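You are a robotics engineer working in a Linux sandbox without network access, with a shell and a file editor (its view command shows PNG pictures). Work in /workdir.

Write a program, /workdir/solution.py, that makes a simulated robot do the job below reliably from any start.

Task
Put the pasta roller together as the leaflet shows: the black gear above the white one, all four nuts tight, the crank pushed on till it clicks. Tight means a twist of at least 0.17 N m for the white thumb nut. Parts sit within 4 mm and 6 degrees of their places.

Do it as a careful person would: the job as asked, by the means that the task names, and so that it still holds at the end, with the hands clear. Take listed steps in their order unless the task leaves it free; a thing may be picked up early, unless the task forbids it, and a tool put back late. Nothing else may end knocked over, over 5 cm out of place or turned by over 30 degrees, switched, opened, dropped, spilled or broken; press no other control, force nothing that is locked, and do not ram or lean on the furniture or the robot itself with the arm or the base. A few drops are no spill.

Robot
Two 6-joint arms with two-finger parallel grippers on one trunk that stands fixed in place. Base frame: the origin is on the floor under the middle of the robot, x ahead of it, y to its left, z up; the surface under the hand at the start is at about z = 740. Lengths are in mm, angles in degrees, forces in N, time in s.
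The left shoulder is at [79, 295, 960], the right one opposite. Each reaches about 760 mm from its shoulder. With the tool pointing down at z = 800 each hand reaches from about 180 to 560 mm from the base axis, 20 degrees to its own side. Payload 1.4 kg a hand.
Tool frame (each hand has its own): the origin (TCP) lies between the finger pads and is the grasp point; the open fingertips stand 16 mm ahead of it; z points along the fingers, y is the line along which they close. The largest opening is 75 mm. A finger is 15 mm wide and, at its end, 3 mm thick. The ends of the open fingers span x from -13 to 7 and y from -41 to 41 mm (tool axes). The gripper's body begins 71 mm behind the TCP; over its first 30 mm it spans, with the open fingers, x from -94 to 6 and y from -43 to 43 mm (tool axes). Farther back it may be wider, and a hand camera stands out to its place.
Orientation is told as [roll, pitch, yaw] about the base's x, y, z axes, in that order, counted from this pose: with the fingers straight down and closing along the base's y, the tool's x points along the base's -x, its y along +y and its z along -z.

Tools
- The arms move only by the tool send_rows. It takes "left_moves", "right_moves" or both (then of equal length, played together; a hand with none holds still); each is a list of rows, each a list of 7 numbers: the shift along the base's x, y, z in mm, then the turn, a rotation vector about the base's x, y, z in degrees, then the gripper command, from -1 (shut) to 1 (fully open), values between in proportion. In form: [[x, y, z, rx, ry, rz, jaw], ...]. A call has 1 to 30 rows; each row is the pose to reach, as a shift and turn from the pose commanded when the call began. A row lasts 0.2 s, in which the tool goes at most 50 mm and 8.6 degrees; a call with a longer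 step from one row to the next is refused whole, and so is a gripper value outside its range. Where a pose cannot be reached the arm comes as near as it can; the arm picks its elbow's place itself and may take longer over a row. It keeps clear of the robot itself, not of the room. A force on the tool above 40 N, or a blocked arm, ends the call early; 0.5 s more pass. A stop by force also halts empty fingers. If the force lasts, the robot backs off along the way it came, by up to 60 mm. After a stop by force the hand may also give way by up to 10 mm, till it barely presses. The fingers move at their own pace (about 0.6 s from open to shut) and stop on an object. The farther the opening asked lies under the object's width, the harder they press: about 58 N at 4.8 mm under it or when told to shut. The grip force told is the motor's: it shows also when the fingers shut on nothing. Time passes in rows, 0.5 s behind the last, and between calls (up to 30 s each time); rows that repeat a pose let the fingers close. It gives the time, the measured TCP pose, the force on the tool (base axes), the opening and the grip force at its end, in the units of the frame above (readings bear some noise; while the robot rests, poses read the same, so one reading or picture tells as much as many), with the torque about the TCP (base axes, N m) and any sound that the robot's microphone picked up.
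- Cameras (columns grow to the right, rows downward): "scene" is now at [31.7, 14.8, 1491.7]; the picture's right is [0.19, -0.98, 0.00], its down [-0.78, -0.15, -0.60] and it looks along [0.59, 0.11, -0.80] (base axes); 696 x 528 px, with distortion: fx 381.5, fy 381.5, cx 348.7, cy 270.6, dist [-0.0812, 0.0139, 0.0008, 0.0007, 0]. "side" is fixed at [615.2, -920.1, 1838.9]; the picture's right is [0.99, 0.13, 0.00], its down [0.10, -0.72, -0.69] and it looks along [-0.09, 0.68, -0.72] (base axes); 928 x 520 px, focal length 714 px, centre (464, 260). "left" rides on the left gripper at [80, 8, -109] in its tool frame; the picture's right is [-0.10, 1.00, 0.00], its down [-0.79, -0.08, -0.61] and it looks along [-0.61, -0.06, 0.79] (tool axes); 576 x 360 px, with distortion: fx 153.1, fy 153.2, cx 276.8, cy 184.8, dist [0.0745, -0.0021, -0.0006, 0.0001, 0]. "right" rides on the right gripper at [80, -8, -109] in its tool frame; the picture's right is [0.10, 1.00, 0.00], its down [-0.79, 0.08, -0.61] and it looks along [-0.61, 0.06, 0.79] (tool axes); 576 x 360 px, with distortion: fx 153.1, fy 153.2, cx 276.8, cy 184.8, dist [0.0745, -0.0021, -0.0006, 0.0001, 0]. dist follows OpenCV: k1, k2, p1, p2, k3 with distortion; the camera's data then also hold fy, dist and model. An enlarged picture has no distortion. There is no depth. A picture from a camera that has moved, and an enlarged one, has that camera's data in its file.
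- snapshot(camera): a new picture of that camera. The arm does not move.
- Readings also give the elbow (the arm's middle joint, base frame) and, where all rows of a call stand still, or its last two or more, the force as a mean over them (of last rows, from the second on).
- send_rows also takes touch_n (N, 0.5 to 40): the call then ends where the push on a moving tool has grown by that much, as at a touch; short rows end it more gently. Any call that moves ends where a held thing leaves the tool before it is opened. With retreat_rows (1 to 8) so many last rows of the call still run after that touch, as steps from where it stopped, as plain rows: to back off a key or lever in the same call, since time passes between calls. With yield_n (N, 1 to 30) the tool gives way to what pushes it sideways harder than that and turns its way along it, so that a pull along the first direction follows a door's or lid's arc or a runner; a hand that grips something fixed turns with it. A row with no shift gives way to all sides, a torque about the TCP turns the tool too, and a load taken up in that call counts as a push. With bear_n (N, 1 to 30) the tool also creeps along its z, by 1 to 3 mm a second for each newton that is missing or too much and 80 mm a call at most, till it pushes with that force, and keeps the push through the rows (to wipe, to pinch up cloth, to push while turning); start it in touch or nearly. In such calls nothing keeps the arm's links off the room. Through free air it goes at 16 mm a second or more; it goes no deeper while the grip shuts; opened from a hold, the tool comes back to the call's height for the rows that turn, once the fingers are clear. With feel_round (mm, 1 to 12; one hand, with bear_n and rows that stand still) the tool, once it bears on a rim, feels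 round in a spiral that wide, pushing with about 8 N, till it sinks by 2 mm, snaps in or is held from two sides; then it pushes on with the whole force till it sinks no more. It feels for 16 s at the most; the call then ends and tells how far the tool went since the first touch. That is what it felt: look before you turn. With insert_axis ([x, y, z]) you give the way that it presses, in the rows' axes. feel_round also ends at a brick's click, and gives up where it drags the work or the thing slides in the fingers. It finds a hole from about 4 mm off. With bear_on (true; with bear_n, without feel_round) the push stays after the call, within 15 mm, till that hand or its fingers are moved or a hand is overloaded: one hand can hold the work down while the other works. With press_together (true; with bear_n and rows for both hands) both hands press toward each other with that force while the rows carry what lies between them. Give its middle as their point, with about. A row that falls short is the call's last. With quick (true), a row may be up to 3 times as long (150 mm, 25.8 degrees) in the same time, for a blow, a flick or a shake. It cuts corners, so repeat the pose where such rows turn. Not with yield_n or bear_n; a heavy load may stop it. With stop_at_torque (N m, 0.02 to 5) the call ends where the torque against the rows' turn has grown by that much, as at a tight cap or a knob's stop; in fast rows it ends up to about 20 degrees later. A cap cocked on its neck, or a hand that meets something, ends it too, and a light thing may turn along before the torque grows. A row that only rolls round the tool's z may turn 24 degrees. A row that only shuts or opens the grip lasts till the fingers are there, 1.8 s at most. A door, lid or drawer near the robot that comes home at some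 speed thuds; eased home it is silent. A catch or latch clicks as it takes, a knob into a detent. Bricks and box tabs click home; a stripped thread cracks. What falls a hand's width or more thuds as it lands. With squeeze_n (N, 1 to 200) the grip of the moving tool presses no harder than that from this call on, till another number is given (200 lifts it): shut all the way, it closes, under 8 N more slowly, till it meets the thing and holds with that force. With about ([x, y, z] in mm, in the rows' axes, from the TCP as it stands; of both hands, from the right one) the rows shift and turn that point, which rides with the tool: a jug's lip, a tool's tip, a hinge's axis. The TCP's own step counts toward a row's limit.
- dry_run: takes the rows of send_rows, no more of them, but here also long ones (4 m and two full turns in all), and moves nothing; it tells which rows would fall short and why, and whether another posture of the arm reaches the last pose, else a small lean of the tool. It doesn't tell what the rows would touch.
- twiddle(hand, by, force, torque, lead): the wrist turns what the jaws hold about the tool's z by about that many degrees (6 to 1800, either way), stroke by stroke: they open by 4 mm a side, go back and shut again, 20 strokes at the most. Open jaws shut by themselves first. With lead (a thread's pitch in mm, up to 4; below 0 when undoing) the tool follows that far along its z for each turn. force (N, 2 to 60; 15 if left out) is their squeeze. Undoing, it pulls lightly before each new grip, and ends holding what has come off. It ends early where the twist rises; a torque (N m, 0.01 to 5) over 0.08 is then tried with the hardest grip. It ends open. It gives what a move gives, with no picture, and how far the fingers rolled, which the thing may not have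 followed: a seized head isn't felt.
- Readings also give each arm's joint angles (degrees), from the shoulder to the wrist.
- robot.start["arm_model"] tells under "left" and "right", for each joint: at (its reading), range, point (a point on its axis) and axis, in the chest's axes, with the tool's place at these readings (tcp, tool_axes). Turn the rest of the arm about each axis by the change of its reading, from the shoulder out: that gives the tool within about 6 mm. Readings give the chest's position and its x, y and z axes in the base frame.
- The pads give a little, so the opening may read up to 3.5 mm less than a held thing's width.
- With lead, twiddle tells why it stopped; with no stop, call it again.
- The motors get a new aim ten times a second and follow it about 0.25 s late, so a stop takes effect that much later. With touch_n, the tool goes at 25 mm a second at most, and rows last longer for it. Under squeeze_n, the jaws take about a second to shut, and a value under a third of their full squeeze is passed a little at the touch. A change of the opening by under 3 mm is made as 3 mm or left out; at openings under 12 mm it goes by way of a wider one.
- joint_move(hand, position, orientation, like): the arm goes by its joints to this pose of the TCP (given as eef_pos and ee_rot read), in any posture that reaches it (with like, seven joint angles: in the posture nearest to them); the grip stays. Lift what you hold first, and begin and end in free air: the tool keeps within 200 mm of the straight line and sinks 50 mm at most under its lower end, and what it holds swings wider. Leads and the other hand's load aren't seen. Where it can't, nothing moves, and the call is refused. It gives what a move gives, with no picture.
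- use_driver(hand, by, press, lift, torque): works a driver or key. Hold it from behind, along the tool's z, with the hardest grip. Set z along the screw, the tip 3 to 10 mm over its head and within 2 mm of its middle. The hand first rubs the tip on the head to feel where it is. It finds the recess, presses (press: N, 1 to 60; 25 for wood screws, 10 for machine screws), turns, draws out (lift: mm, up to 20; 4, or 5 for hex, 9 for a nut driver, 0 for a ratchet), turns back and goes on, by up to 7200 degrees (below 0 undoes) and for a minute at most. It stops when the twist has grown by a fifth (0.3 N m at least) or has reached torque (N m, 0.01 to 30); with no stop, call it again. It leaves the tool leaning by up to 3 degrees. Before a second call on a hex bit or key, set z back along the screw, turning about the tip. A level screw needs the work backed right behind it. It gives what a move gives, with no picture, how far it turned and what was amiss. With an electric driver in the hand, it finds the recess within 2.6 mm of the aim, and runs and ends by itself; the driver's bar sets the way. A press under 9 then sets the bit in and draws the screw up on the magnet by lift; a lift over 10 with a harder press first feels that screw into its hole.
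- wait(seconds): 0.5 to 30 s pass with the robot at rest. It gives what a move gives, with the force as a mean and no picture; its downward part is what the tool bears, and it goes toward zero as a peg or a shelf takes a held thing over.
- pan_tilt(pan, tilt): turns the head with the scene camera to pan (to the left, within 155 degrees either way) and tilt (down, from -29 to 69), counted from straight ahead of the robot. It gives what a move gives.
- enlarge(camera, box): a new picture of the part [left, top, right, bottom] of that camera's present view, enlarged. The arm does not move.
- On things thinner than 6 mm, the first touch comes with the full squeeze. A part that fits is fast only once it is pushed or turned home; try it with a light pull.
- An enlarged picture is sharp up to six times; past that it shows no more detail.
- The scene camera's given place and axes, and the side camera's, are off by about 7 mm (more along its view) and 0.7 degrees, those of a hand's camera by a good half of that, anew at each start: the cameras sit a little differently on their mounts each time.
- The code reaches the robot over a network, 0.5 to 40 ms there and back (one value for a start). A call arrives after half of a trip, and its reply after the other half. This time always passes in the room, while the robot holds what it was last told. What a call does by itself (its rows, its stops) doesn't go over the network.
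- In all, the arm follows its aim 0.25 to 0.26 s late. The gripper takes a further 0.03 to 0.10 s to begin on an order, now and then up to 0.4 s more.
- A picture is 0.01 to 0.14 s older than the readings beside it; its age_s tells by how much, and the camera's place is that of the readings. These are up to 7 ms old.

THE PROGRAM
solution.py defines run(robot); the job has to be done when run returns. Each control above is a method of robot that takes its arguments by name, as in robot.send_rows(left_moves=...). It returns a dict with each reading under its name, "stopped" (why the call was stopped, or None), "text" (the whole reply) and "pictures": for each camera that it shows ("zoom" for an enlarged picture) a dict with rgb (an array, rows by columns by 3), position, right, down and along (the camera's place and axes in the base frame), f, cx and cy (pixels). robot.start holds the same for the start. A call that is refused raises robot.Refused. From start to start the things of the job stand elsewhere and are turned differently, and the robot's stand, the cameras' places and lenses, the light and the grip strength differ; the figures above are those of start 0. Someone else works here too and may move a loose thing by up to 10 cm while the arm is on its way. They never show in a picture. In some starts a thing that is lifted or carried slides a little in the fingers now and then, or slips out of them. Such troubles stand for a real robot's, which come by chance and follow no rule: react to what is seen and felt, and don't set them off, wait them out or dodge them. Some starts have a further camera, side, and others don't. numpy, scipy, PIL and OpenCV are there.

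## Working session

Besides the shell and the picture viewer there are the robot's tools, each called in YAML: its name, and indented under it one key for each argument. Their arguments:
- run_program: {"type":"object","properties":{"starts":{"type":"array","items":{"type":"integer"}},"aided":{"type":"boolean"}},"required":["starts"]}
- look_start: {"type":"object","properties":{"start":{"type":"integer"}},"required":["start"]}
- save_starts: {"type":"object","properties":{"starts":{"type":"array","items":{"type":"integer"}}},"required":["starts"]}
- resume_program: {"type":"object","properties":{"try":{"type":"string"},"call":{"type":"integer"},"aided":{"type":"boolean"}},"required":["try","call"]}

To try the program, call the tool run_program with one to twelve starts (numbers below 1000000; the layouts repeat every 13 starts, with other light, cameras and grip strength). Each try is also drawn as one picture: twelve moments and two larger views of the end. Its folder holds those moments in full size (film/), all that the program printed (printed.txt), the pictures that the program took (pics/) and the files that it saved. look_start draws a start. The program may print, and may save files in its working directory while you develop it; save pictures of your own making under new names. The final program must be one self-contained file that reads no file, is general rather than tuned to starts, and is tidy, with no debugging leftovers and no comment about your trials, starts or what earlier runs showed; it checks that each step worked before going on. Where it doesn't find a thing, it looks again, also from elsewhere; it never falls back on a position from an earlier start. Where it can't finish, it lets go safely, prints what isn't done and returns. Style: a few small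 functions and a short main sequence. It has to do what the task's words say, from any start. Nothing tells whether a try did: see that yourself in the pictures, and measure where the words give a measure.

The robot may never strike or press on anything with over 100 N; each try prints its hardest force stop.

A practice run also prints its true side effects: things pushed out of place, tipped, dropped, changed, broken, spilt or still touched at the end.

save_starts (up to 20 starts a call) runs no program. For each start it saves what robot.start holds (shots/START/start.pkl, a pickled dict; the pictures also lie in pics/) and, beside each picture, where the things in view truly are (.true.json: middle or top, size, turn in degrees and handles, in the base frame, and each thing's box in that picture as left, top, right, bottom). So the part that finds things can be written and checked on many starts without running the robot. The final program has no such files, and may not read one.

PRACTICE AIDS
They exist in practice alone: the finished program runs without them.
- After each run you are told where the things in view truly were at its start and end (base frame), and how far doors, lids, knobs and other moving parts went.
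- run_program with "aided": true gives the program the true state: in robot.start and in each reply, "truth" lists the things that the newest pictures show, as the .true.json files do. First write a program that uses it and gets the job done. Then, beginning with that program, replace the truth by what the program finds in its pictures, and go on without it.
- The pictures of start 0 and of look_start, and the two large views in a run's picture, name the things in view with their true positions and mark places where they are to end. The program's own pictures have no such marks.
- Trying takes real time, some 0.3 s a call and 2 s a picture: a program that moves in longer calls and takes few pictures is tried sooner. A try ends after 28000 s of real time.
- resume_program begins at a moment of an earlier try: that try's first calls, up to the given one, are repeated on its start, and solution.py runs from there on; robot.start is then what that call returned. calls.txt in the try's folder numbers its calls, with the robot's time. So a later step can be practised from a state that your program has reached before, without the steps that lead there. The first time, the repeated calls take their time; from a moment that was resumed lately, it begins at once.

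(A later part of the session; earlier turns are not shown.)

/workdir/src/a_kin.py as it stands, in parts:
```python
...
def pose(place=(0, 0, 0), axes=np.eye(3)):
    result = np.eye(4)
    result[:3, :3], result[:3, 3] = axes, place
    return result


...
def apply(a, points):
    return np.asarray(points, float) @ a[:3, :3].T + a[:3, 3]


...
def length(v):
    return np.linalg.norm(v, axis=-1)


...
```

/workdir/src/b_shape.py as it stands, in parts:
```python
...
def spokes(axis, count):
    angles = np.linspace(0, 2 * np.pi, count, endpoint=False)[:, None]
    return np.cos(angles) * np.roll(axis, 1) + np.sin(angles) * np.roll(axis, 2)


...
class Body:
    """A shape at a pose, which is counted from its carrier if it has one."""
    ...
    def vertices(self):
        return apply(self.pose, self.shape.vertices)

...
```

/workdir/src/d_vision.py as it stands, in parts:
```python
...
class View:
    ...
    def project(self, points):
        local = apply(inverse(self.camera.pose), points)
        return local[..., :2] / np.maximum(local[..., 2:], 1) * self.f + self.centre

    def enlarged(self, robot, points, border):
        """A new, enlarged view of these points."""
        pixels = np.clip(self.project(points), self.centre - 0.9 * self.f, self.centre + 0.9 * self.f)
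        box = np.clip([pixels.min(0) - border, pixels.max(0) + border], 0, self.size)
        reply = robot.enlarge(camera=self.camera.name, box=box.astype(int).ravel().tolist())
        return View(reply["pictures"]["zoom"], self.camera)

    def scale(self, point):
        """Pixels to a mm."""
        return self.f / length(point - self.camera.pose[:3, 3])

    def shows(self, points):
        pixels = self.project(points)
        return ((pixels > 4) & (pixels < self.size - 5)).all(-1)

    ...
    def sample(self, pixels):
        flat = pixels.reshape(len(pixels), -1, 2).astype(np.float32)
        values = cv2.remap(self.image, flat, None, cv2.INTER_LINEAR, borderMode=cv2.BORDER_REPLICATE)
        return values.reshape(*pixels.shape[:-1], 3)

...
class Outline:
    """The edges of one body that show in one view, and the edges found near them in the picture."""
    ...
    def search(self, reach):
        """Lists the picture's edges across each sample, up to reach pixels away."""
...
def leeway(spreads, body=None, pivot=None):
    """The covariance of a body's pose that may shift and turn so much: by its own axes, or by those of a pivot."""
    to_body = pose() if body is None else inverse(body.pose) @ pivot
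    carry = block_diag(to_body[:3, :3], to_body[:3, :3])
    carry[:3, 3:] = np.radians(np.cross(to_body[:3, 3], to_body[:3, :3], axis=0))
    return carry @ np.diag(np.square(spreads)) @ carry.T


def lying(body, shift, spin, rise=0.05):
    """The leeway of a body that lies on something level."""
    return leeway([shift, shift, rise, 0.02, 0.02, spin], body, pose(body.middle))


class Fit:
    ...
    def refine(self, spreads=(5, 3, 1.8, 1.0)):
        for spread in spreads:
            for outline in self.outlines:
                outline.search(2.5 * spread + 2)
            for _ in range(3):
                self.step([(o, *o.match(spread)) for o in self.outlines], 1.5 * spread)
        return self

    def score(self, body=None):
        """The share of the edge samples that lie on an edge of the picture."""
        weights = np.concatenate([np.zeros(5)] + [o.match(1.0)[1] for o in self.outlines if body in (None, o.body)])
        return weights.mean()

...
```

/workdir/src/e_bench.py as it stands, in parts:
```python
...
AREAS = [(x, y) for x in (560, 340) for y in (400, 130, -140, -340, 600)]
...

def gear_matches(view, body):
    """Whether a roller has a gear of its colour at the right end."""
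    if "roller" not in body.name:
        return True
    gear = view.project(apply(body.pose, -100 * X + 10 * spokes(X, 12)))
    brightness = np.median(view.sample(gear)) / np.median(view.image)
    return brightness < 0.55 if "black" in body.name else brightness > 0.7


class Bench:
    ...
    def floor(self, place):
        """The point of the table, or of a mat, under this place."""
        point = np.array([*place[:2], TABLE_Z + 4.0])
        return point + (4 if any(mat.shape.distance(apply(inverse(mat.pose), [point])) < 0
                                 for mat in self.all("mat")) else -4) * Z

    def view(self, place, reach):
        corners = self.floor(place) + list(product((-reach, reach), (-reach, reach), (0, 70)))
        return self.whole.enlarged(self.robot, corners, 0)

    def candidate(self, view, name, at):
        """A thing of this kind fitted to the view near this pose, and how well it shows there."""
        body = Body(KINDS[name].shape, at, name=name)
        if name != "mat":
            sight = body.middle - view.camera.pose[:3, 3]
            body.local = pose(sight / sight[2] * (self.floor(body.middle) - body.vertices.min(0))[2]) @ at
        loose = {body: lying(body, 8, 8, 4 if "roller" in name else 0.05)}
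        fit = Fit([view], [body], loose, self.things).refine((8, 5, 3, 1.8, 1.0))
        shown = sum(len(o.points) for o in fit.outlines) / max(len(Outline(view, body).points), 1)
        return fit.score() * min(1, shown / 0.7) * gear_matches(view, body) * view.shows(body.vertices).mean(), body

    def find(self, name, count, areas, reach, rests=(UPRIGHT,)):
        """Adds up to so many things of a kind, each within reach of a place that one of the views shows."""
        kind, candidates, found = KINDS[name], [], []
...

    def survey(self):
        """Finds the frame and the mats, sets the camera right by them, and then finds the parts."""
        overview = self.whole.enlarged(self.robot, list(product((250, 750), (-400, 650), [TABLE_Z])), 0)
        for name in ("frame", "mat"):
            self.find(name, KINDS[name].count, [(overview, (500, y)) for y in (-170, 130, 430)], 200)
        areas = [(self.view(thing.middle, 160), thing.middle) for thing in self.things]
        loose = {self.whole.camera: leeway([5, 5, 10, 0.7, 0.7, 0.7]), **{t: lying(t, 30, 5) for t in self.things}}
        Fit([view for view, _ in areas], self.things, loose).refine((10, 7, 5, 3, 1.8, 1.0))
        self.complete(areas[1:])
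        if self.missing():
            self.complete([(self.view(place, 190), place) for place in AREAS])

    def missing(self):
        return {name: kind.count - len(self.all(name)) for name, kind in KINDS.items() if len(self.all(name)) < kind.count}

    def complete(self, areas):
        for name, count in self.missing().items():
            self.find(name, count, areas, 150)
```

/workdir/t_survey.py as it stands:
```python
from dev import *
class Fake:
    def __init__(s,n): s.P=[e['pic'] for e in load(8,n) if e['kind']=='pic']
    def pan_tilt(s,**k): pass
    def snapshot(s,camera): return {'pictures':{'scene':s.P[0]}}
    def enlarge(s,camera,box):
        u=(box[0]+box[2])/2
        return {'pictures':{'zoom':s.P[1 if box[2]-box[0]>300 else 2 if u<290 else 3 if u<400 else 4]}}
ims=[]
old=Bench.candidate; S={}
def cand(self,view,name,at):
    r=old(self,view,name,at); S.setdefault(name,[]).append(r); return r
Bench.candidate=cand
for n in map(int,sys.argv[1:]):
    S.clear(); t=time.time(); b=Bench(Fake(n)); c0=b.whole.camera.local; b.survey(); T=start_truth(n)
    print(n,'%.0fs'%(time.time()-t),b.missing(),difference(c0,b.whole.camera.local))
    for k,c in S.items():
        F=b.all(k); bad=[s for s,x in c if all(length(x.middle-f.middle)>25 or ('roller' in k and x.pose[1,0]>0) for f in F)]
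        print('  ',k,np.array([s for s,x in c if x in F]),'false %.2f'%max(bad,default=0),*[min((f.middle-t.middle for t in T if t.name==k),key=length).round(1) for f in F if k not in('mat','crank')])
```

```bash
cd /workdir && cat > ed.py <<'E'
def sub(f,*pairs):
    p='/workdir/src/'+f; s=open(p).read()
    for a,b in zip(pairs[::2],pairs[1::2]):
        assert s.count(a)==1,(f,s.count(a),a)
        s=s.replace(a,b)
    open(p,'w').write(s)
def fn(f,name,new):
    """replace a def (function or method) by name"""
    import re
    p='/workdir/src/'+f; s=open(p).read()
    m=list(re.finditer(r'^( *)def '+name+r'\(',s,re.M)); assert len(m)==1,(name,len(m)); m=m[0]
    n=len(m.group(1)); e=re.compile(r'\n\n+ {0,%d}\S'%n).search(s,m.end()); end=e.start() if e else len(s.rstrip('\n'))
    open(p,'w').write(s[:m.start()]+new.strip('\n')+s[end:] if new else s[:m.start()].rstrip('\n')+s[end:])
E
python - <<'E'
from ed import *
fn('e_bench.py','gear_matches','''
def gear_matches(view, body):
    """Whether a roller has a gear of its colour at the right end."""
    if "roller" not in body.name:
        return True
    rings = [apply(body.pose, x * X + 12 * spokes(X, 24)) for x in (-99, 99)]
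    gear, bare = (np.median(view.sample(view.project(ring)).sum(1)) for ring in rings)
    return gear < 0.7 * bare if "black" in body.name else gear > 1.05 * bare
''')
fn('e_bench.py','candidate','''
    def candidate(self, view, name, at):
        """A thing of this kind fitted to the view near this pose, and how well it shows there."""
        body = Body(KINDS[name].shape, at, name=name)
        if name != "mat":
            sight = body.middle - view.camera.pose[:3, 3]
            rise = (self.floor(body.middle) - body.vertices.min(0))[2] + CRADLE * ("roller" in name)
            body.local = pose(sight / sight[2] * rise) @ at
        slack = max(2.5, length(body.shape.half) / 16 * view.scale(body.middle))
        fit = Fit([view], [body], {body: lying(body, 8, 8)}, self.things).refine(np.geomspace(slack, 1, 4))
        shown = sum(len(o.points) for o in fit.outlines) / max(len(Outline(view, body).points), 1)
        return fit.score() * min(1, shown / 0.7) * gear_matches(view, body) * view.shows(body.vertices).mean(), body
''')
fn('e_bench.py','survey','''
    def survey(self):
        """Finds the frame and the mats, sets the camera right by them, and then finds the parts."""
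        overview, areas = self.whole.enlarged(self.robot, list(product((250, 750), (-400, 650), [TABLE_Z])), 0), []
        for name in ("frame", "mat"):
            found = self.find(name, KINDS[name].count, [(overview, (500, y)) for y in (-170, 130, 430)], 200)
            areas += [(self.view(thing.middle, 160), thing.middle) for thing in found]
            loose = {self.whole.camera: leeway([5, 5, 10, 0.7, 0.7, 0.7]), **{t: lying(t, 30, 5) for t in self.things}}
            Fit([view for view, _ in areas], self.things, loose).refine((8, 5, 3, 1.8, 1.0))
        self.complete(areas[1:])
        if self.missing():
            self.complete([(self.view(place, 190), place) for place in AREAS])
''')
sub('e_bench.py','AREAS =','CRADLE = 4.5  # by how much their cradle raises the rollers\nAREAS =')
E
python t_survey.py 6 8 9 10 12
```

```text
6 10s {} [ 0.09 -0.45 -1.96 -0.61 -0.48  0.35]
   frame [0.77] false 0.40 [-12.7  -8.8   0. ]
   mat [0.73 0.81] false 0.53
   feed table [0.86 0.79] false 0.39 [-13.   -8.4  -0. ] [-11.9  -7.5  -0. ]
   black roller [0.79] false 0.28 [-12.8  -8.2  -0. ]
   white roller [0.8] false 0.80 [-11.9 -18.7  -0. ]
   tray [0.77] false 0.37 [-11.1  -8.2  -0. ]
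   crank [0.75] false 0.34
   bridge [0.92 0.92] false 0.44 [-11.6  -8.4  -0.2] [-11.5  -7.8  -0.2]
   block [0.82 0.83 0.8  0.79] false 0.26 [-10.5  -9.2  -0. ] [-10.9  -9.1   0. ] [-10.3  -9.3   0. ] [-10.   -9.4  -0. ]
   nut [0.9  0.9  0.92 0.87] false 0.46 [-10.4  -9.   -0. ] [-10.7  -8.8  -0. ] [-9.8 -9.2 -0. ] [-10.2  -9.2  -0. ]
8 11s {'black roller': 1} [-0.08 -1.79 -9.93 -0.53  0.21 -0.18]
   frame [0.8] false 0.32 [-3.4 -0.7 -0. ]
   mat [0.74 0.79] false 0.68
   feed table [0.83 0.73] false 0.41 [-0.8  0.1  0. ] [-0.5 -0.3  0. ]
   black roller [] false 0.63
   white roller [0.75] false 0.75 [ 68.9 -10.4  -0. ]
   tray [0.69] false 0.44 [-2.6 -1.2 -0. ]
   crank [0.74] false 0.32
   bridge [0.87 0.86] false 0.49 [-1.2 -0.6 -0.2] [-1.5 -0.2 -0.2]
   block [0.77 0.79 0.78 0.77] false 0.36 [-4.9 -0.4 -0. ] [-4.9 -0.5  0. ] [-5.  -0.7 -0. ] [-4.  -0.3  0. ]
   nut [0.93 0.92 0.9  0.87] false 0.47 [-3.6 -1.3 -0. ] [-4.7 -1.5 -0. ] [-4.7 -1.7 -0. ] [-4.7 -1.9 -0. ]
9 11s {} [  0.04  -2.45 -12.24  -0.81  -0.2    0.14]
   frame [0.74] false 0.37 [ 1.   3.6 -0. ]
   mat [0.79 0.8 ] false 0.65
   feed table [0.84 0.75] false 0.46 [-0.9  5.7  0. ] [-0.7  6.   0. ]
   black roller [0.76] false 0.00 [-1.   4.8 -0. ]
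   white roller [0.46] false 0.70 [ 273.5 -637.7   -8. ]
   tray [0.65] false 0.46 [ 6.7  4.1 -0. ]
   crank [0.77] false 0.33
   bridge [0.88 0.88] false 0.48 [-0.   5.4 -0.2] [ 0.2  5.6 -0.2]
   block [0.79 0.75 0.8  0.78] false 0.38 [ 5.5  2.2 -0. ] [ 4.4  2.3 -0. ] [ 5.6  2.  -0. ] [4.2 2.4 0. ]
   nut [0.89 0.91 0.9  0.9 ] false 0.50 [4.4 3.7 0. ] [ 6.  3. -0.] [5.7 3.2 0. ] [4.6 3.4 0. ]
10 8s {} [ 0.05  1.16  3.21  0.75 -0.16  0.09]
   frame [0.68] false 0.40 [-8.8 -1.3 -0. ]
   mat [0.77 0.79] false 0.61
   feed table [0.75 0.65] false 0.46 [-7.1 -0.9 -0. ] [-6.9 -1.4 -0. ]
   black roller [0.5] false 0.28 [-10.1  -1.2  -0. ]
   white roller [0.71] false 0.40 [-7.6 -0.6 -0. ]
   tray [0.72] false 0.26 [-6.8 -2.3 -0. ]
   crank [0.73] false 0.28
   bridge [0.86 0.87] false 0.30 [-7.5 -1.  -0.2] [-7.4 -1.  -0.2]
   block [0.76 0.67 0.69 0.69] false 0.57 [-8.8 -2.  -0. ] [-8.5 -2.  -0. ] [-8.3 -2.3 -0. ] [-9.  -1.6 -0. ]
   nut [0.86 0.92 0.9  0.89] false 0.41 [-8.1 -2.   0. ] [-8.3 -1.8  0. ] [-8.6 -2.6  0. ] [-7.9 -2.2  0. ]
12 10s {'black roller': 1} [ 0.12  0.06 -2.1   0.55 -0.18  0.15]
   frame [0.78] false 0.38 [-3.6 -1.2 -0. ]
   mat [0.78 0.82] false 0.61
   feed table [0.85 0.78] false 0.46 [-1.5 -1.   0. ] [-1.3 -1.1  0. ]
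   black roller [] false 0.70
   white roller [0.81] false 0.81 [68.1 -9.5 -0. ]
   tray [0.84] false 0.41 [-4.5 -2.2 -0. ]
   crank [0.74] false 0.47
   bridge [0.9  0.91] false 0.47 [-2.4 -1.2 -0.2] [-2.1 -1.4 -0.2]
   block [0.75 0.8  0.79 0.76] false 0.51 [-3.8 -1.6  0. ] [-4.  -1.7  0. ] [-4.2 -1.9 -0. ] [-3.6 -1.5  0. ]
   nut [0.93 0.91 0.94 0.88] false 0.48 [-3.6 -1.9 -0. ] [-3.4 -1.7 -0. ] [-3.8 -2.1 -0. ] [-4.1 -2.3 -0. ]
```

```bash
cd /workdir && ls && ls src old old/* exp runs
```

```text
arm2.pkl
dev.py
ed.py
exp
frame.pkl
mont.py
old
pics
runs
shots
solution.py
src
start0
t_survey.py
old/dev.py
old/k0.py
old/lay.py
old/m_arm.py
old/m_arm2.py
old/m_finger.py
old/m_frame.py
old/m_mat.py
old/m_parts.py
old/t1.py
old/t2.py
old/t3.py
old/t4.py
old/t5.py
old/t6.py
old/t7.py
old/t8.py

exp:
base.py
e1.py
e2.py
e3.py
e4.py
e5.py
e6.py

old:
dev.py
k0.py
lay.py
m_arm.py
m_arm2.py
m_finger.py
m_frame.py
m_mat.py
m_parts.py
src
t1.py
t2.py
t3.py
t4.py
t5.py
t6.py
t7.py
t8.py

old/src:
kin.py
parts.py
shape.py
vision.py

runs:
002_start0
003_start0
004_start1
005_start0
006_start1
007_start1
008_start10
008_start12
008_start6
008_start8
008_start9

src:
a_kin.py
b_shape.py
c_parts.py
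d_vision.py
e_bench.py
```

```bash
cd /workdir && cat src/a_kin.py src/b_shape.py
```

```text
"""Puts the pasta roller together, in the order of the leaflet.

The head's camera finds the parts by their edges. The hands' cameras measure where each hand truly is and how
a part sits in it. Lengths are in mm and angles in degrees; a pose is a 4 x 4 matrix.
"""
from collections import namedtuple
from itertools import combinations, product

import cv2
import numpy as np
from scipy.linalg import block_diag
from scipy.ndimage import maximum_filter
from scipy.spatial import ConvexHull
from scipy.spatial.transform import Rotation

X, Y, Z = np.eye(3)
SIGNS = (-1, 1)
TABLE_Z = 740


class Setback(Exception):
    """A step did not work, and may be tried again."""


# ---------------------------------------------------------------- poses

def turn(vector):
    return cv2.Rodrigues(np.radians(np.asarray(vector, float)))[0]


def turn_of(matrix):
    return Rotation.from_matrix(matrix[:3, :3]).as_rotvec(degrees=True)


def pose(place=(0, 0, 0), axes=np.eye(3)):
    result = np.eye(4)
    result[:3, :3], result[:3, 3] = axes, place
    return result


def turned(vector):
    return pose(axes=turn(vector))


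def inverse(a):
    return pose(-a[:3, :3].T @ a[:3, 3], a[:3, :3].T)


def apply(a, points):
    return np.asarray(points, float) @ a[:3, :3].T + a[:3, 3]


def difference(a, b):
    """Shift and turn that lead from pose a to pose b, in the axes of a."""
    step = inverse(a) @ b
    return np.r_[step[:3, 3], turn_of(step)]


def nudged(a, step):
    return a @ pose(step[:3], turn(step[3:]))


def length(v):
    return np.linalg.norm(v, axis=-1)


def unit(v):
    return v / np.maximum(length(v), 1e-9)[..., None]


def stride(a, b):
    """How far two poses are apart, where a degree counts as 5.8 mm."""
    step = difference(a, b)
    return max(length(step[:3]), 5.8 * length(step[3:]))


def between(a, b, step):
    """Poses on the straight way from a to b, without a."""
    count = int(stride(a, b) / step) + 1
    return [nudged(a, difference(a, b) * k / count) for k in range(1, count + 1)]


# ---------------------------------------------------------------- an arm's kinematics, from its shoulder

DOWN = np.diag([-1.0, 1.0, -1.0])
UPPER_ARM, FOREARM, WRIST, HAND = 264.0, np.array([245.0, 0, 60]), 74.0, np.array([44.0, 0, 166.3])
JOINT_RANGE = np.array([[-100, -60, 28, -88, -88, -118], [100, 118, 175, 88, 88, 118]])


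def joints_for(tools):
    """Joint angles that give these tool poses; nan beyond the arm's length."""
    axes = tools[..., :3, :3] @ DOWN
    x, y, z = np.moveaxis(tools[..., :3, 3] - tools[..., :3, :3] @ HAND, -1, 0)
    swing = np.arctan2(y, x)
    cos, sin = np.cos(swing)[..., None], np.sin(swing)[..., None]
    outward, sideways = cos * axes[..., 0, :] + sin * axes[..., 1, :], cos * axes[..., 1, :] - sin * axes[..., 0, :]
    pitch = np.arctan2(outward[..., 2], axes[..., 2, 2])
    out, up, fore = np.hypot(x, y) - 20 + WRIST * np.sin(pitch), z + WRIST * np.cos(pitch), length(FOREARM)
    cosine = (out ** 2 + up ** 2 - UPPER_ARM ** 2 - fore ** 2) / (2 * UPPER_ARM * fore)
    bend = np.arccos(np.where(np.abs(cosine) > 1, np.nan, cosine))
    shoulder = np.arctan2(out, up) - np.arctan2(fore * np.sin(bend), UPPER_ARM + fore * cosine)
    elbow = bend + np.arctan2(FOREARM[2], FOREARM[0])
    lean, roll = -np.arcsin(np.clip(sideways[..., 2], -1, 1)), np.arctan2(sideways[..., 0], sideways[..., 1])
    return np.degrees(np.stack([swing, shoulder, elbow, pitch - shoulder - elbow + np.pi, lean, roll], -1))


def chain(q):
    """The tool's pose, and a point and the direction of each joint's axis."""
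    links = [(0 * Z, Z, q[0]), (20 * X, Y, q[1]), (UPPER_ARM * Z, Y, q[2] - 90),
             (FOREARM, Y, q[3] - 90), (-WRIST * Z, X, q[4]), (0 * Z, Z, q[5])]
    at, points, axes = np.eye(4), [], []
    for offset, axis, angle in links:
        at = at @ pose(offset, turn(axis * angle))
        points.append(at[:3, 3])
        axes.append(at[:3, :3] @ axis)
    return at @ pose(DOWN @ HAND, DOWN), np.array(points), np.array(axes)


# ---------------------------------------------------------------- shapes and bodies

def spokes(axis, count):
    angles = np.linspace(0, 2 * np.pi, count, endpoint=False)[:, None]
    return np.cos(angles) * np.roll(axis, 1) + np.sin(angles) * np.roll(axis, 2)


class Shape:
    """A union of convex solids, with points sampled along its edges."""

    def __init__(self, step):
        self.step, self.solids, self.corners = step, [], []
        self.samples = []  # rows: point, direction, radius (on the axis of something round), 1 on a hole's rim

    def line(self, a, b, radius=0.0):
        a, b = np.asarray(a, float), np.asarray(b, float)
        count = int(length(b - a) / self.step + 0.44)
        for share in (np.arange(count) + 0.5) / max(count, 1):
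            for way in SIGNS if radius else (1,):
                self.samples.append([*(a + share * (b - a)), *(way * unit(b - a)), radius, 0])

    def ring(self, centre, axis, radius, hole=False):
        for spoke in spokes(axis, max(12, int(6.3 * radius / self.step))):
            self.samples.append([*(centre + radius * spoke), *np.cross(axis, spoke), 0, hole])

    def hull(self, points):
        self.corners.append(np.asarray(points, float))
        self.solids.append(np.unique(ConvexHull(points).equations.round(5), axis=0))

    def loft(self, near, far, rims=(0, 1)):
        """The solid between two outlines."""
        outlines = np.array([near, far], float)
        self.hull(np.vstack(outlines))
        for k in range(len(near)):
            self.line(*outlines[:, k])
            for rim in rims:
                self.line(outlines[rim, k - 1], outlines[rim, k])

    def box(self, xs, ys, zs):
        self.loft(*[[(xs[i], ys[j], z) for i, j in ((0, 0), (0, 1), (1, 1), (1, 0))] for z in zs])
        return self

    def soft_box(self, xs, ys, zs, radius):
        """A box with rounded edges."""
        core = np.array(list(product(*[(min(span) + radius, max(span) - radius) for span in (xs, ys, zs)])))
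        bulges = unit(np.array([v for v in product((-1.0, 0, 1), repeat=3) if 0 < np.abs(v).sum() < 3]))
        self.hull((core[:, None] + radius * bulges).reshape(-1, 3))
        for a, b in combinations(core, 2):
            if np.count_nonzero(a - b) == 1:
                self.line(a, b, radius)
        return self

    def rod(self, centre, axis, ends, radius, outlined=True):
        a, b = (np.asarray(centre, float) + end * axis for end in ends)
        rim = radius * spokes(axis, 20 if radius > 6.3 else 12)
        self.hull(np.r_[a + rim, b + rim])
        if outlined:
            self.line(a, b, radius)
            self.ring(a, axis, radius)
            self.ring(b, axis, radius)
        return self

    def finish(self):
        self.planes, self.vertices = np.vstack(self.solids), np.vstack(self.corners)
        self.firsts = np.cumsum([0] + [len(solid) for solid in self.solids[:-1]])
        self.samples = np.array(self.samples).reshape(-1, 8)
        self.half = np.ptp(self.vertices, axis=0) / 2
        self.middle = self.vertices.min(0) + self.half
        skin = np.vstack([self.vertices] + [self.edges(np.array(eye))[0] for eye in product((-1e6, 1e3, 1e6), repeat=3)])
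        self.skin = skin[np.unique(skin // 3, axis=0, return_index=True)[1]]
        return self

    def edges(self, eye):
        """Edge points and their directions, as seen from this eye."""
        points, directions, radii = self.samples[:, :3], self.samples[:, 3:6], self.samples[:, 6:7]
        across = eye - points
        across -= directions * (across * directions).sum(1, keepdims=True)
        sine = np.clip(radii / np.maximum(length(across), 1e-6)[:, None], 0, 1)
        across = unit(across)
        return points + radii * (sine * across + np.sqrt(1 - sine ** 2) * np.cross(directions, across)), directions

    def distance(self, points):
        """At least how far points lie outside the shape; below 0 inside."""
        result = (np.abs(points - self.middle) - self.half).max(1)
        near = result < 60
        heights = points[near] @ self.planes[:, :3].T + self.planes[:, 3]
        result[near] = np.maximum.reduceat(heights, self.firsts, axis=1).min(1)
        return result

    def cast(self, eye, rays, margin=0.0):
        """How far each ray goes till it meets the shape (grown by the margin), and the normal there."""
        reach, normals = np.full(len(rays), np.inf), np.zeros((len(rays), 3))
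        for solid in self.solids:
            slope = solid[:, :3] @ rays.T
            slope[np.abs(slope) < 1e-9] = 1e-9
            crossing = (margin - solid[:, :3] @ eye - solid[:, 3])[:, None] / slope
            entering = np.where(slope < 0, crossing, 0)
            enter = entering.max(0)
            hit = np.flatnonzero((enter < np.where(slope > 0, crossing, np.inf).min(0)) & (enter < reach))
            reach[hit], normals[hit] = enter[hit], solid[entering[:, hit].argmax(0), :3]
        return reach, normals


class Body:
    """A shape at a pose, which is counted from its carrier if it has one."""

    def __init__(self, shape, at, carrier=None, name=""):
        self.shape, self.local, self.carrier, self.name = shape, at, carrier, name

    @property
    def pose(self):
        return self.local if self.carrier is None else self.carrier.pose @ self.local

    @property
    def middle(self):
        return apply(self.pose, self.shape.middle)

    @property
    def vertices(self):
        return apply(self.pose, self.shape.vertices)

    def put_on(self, carrier):
        at = self.pose
        self.carrier, self.local = carrier, at if carrier is None else inverse(carrier.pose) @ at

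    def rides_on(self, other):
        return self is other or (self.carrier is not None and self.carrier.rides_on(other))


def clearance(bodies, others):
    """About how near the bodies come to the others, up to 20 mm; below 0 where they overlap."""
    least = 20
    for pair in product(bodies, others):
        for a, b in (pair, pair[::-1]):
            to_a = inverse(a.pose) @ b.pose
            if (np.abs(apply(to_a, b.shape.middle) - a.shape.middle)
                    - a.shape.half - np.abs(to_a[:3, :3]) @ b.shape.half).max() > least:
                break
            least = min(least, a.shape.distance(apply(to_a, b.shape.skin)).min())
    return least
```

```bash
cd /workdir && cat src/c_parts.py
```

```text
# ---------------------------------------------------------------- the parts and the hand
# Each part has x along the rollers, toward the crank, and z up, as it sits in the finished machine.

def frame_shape():
    s = Shape(3).soft_box((-99.6, 99.6), (-92.7, 92.7), (4.2, 13.6), 2.8)
    s.hull(list(product((-80, 80), (-75, 75), (0, 5))))
    for a in SIGNS:
        s.box((a * 72.05, a * 87.9), (-10.6, 10.6), (13.6, 46.1))
        s.box((a * 55.8, a * 58.6), (-26.7, 26.7), (13.6, 17.9))
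        s.box((-55.8, 55.8), (a * 23.9, a * 26.7), (13.6, 17.9))
    for a, b in product(SIGNS, SIGNS):
        post = ((10.6, 13.6), (45.8, 13.6), (35.9, 115), (12.2, 115), (10.6, 111.2))
        s.loft(*[[(a * x, b * y, z) for y, z in post] for x in (72.05, 87.9)])
        s.rod((a * 80, b * 25, 0), Z, (115, 137), 2.85)
        for xs in ((54.2, 57.1), (61.8, 64.7)):
            s.box(a * np.array(xs), (b * 31.3, b * 88.7), (13.6, 22.1))
        for ys in ((31.3, 34.2), (85.8, 88.7)):
            s.box((a * 57.1, a * 61.8), b * np.array(ys), (13.6, 22.1))
    return s.finish()


def tray_shape():
    s = Shape(2.5)
    for a in SIGNS:
        s.box((a * 52.9, a * 55), (-19, 19), (0.4, 20)).box((-51, 51), (a * 20.9, a * 23), (0.4, 20))
    s.samples = [sample for sample in s.samples if abs(sample[5]) < 0.5]
    for a, b in product(SIGNS, SIGNS):
        corner = ((55, 19), (52.9, 19), (51, 20.9), (51, 23), (54, 22))
        s.hull([(a * x, b * y, z) for x, y in corner for z in (0.4, 20)])
    s.hull(list(product((-52, 52), (-20, 20), (0, 3))))
    return s.finish()


def table_shape():
    s = Shape(2.5).box((-61, 61), (-25, 25), (56.2, 74))
    for a in SIGNS:
        s.box((a * 58.1, a * 61), (-25, 25), (0, 56.2))
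    return s.finish()


def block_shape():
    s = Shape(1.5).box((-11.6, 11.6), (-6.3, 6.3), (0, 21))
    for b in SIGNS:
        s.box((-8.6, 8.6), (b * 6.3, b * 10.05), (0, 34))
        for a in SIGNS:
            s.box((a * 8.6, a * 11.6), (b * 6.3, b * 14), (0, 34))
    return s.finish()


def roller_shape(shaft_end):
    s = Shape(2).rod(0 * X, X, (-66.9, 66.9), 16).rod(0 * X, X, (-95.3, shaft_end), 6)
    return s.rod(0 * X, X, (-104, -95.3), 17.5, outlined=False).finish()


def bridge_shape():
    s = Shape(1.5).box((-9, 9), (-37, 37), (0.2, 10))
    for b in SIGNS:
        s.ring(np.array([0, b * 25, 10]), Z, 3.45, hole=True)
    return s.finish()


def nut_shape():
    s = Shape(0.8).rod(0 * Z, Z, (5.3, 16), 11.5).rod(0 * Z, Z, (0, 5.3), 7, outlined=False)
    for z in (0, 16):
        s.ring(z * Z, Z, 3.1, hole=True)
    return s.finish()


def crank_shape():
    """The bore opens at the origin, and the arm points along y."""
    s = Shape(1.5).rod(0 * X, X, (0, 24.7), 10.95).box((17.1, 23.9), (0, 66.6), (-5.6, 5.6))
    s.ring(0 * X, X, 6.2, hole=True)
    s.rod(60.7 * Y, X, (26, 72), 11, outlined=False)
    s.line((32, 60.7, 0), (68, 60.7, 0), 11)
    s.ring(np.array([72, 60.7, 0]), X, 9.5)
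    return s.finish()


def finger_shape(side):
    """In the tool's axes, with the pad at y = 0. A cut gives z, the two edges' x and the two faces' y."""
    cuts = [(16, 7, -3, 0, 2.9), (13.5, 7, -6, -0.2, 3.5), (-11.3, 7.4, -28, 0.8, 7.8), (-48, 7.6, -61.4, 3.1, 23),
            (-52, 7.6, -94, 3.3, 24), (-68, 7.6, -94, 3.3, 24)]
    cuts = [[(x, side * y, z) for x, y in ((a, inner), (a, outer), (b, outer), (b, inner))]
            for z, a, b, inner, outer in cuts]
    s = Shape(2)
    for k in range(3):
        s.loft(cuts[k], cuts[k + 1], rims=() if k else (0,))
    s.hull(np.vstack(cuts[3:]))
    return s.finish()


FINGERS = [finger_shape(side) for side in SIGNS]
PALM = Shape(6).box((-94, 7), (-45, 45), (-92, -66)).finish()
MOTOR = Shape(12).rod(-44 * X, Z, (-260, -92), 42).finish()
CAMERA_MOUNT = Shape(6).box((-15, 85), (-14, 14), (-140, -118)).box((72, 114), (-24, 24), (-148, -104)).finish()
FURNITURE = [Body(Shape(400).box((150, 950), (-550, 750), (-300, 0)).finish(), pose(TABLE_Z * Z)),
             Body(Shape(20).box((-100, 195), (-450, 450), (0, 160)).finish(), pose(TABLE_Z * Z))]


def hand_bodies(tool, opening):
    """Fingers, palm, wrist and camera mount, riding on the tool."""
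    fingers = [Body(shape, pose(side * opening / 2 * Y), tool) for shape, side in zip(FINGERS, SIGNS)]
    return fingers + [Body(shape, pose(), tool) for shape in (PALM, MOTOR, CAMERA_MOUNT)]


# rests: the ways it can lie (a turn from upright), each with the turn about the vertical after which it looks the same
# twins: the turns that leave it as good as before
# pinches: where it can be held (middle, closing axis, width), the first ones being those to fit it by
Kind = namedtuple("Kind", "shape count rests twins pinches", defaults=((), ()))
UPRIGHT, HALF_TURNS = (0, 0, 0), [0 * Z, 180 * Z]
ROLLS = [angle * X for angle in range(-60, 61, 20)]
KINDS = {
    "frame": Kind(frame_shape(), 1, {UPRIGHT: 180}),
    "mat": Kind(Shape(5).soft_box((-150, 150), (-135, 135), (0, 8), 3.8).finish(), 2, {UPRIGHT: 180}),
    "feed table": Kind(table_shape(), 2, {UPRIGHT: 180, (90, 0, 0): 360}, HALF_TURNS,
                       [((x, 0, 66), Y, 50) for x in (0, -25, 25)]),
    "black roller": Kind(roller_shape(112), 1, {UPRIGHT: 360}, ROLLS, [((x, 0, 0), Y, 32) for x in (0, -15, 15)]),
    "white roller": Kind(roller_shape(93.8), 1, {UPRIGHT: 360}, ROLLS, [((x, 0, 0), Y, 32) for x in (0, -15, 15)]),
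    "tray": Kind(tray_shape(), 1, {UPRIGHT: 180}, HALF_TURNS,
                 [((x, 0, 15), Y, 46) for x in (0, -20, 20, -35, 35)] + [((a * 54, 0, 15), X, 2) for a in SIGNS]),
    "crank": Kind(crank_shape(), 1, {UPRIGHT: 360, (180, 0, 0): 360}, [angle * X for angle in range(0, 360, 30)],
                  [((20.5, y, 0), X, 7) for y in (24, 32)]),
    "bridge": Kind(bridge_shape(), 2, {UPRIGHT: 180, (0, 90, 0): 180}, HALF_TURNS,
                   [((0, y, 6), X, 18) for y in (0, -10, 10)] + [((0, 0, 5), Z, 10)]),
    "block": Kind(block_shape(), 4, {UPRIGHT: 180, (90, 0, 0): 360, (0, 90, 0): 360, (180, 0, 0): 180}, HALF_TURNS,
                  [((0, 0, 19), X, 23), ((0, 0, 19), Y, 28)]),
    "nut": Kind(nut_shape(), 4, {UPRIGHT: 1, (180, 0, 0): 1, (90, 0, 0): 360}, [a * Z for a in range(0, 360, 30)],
                [((0, 0, 11), spoke, 23.5) for spoke in spokes(Z, 12)[:6]]),
}
```

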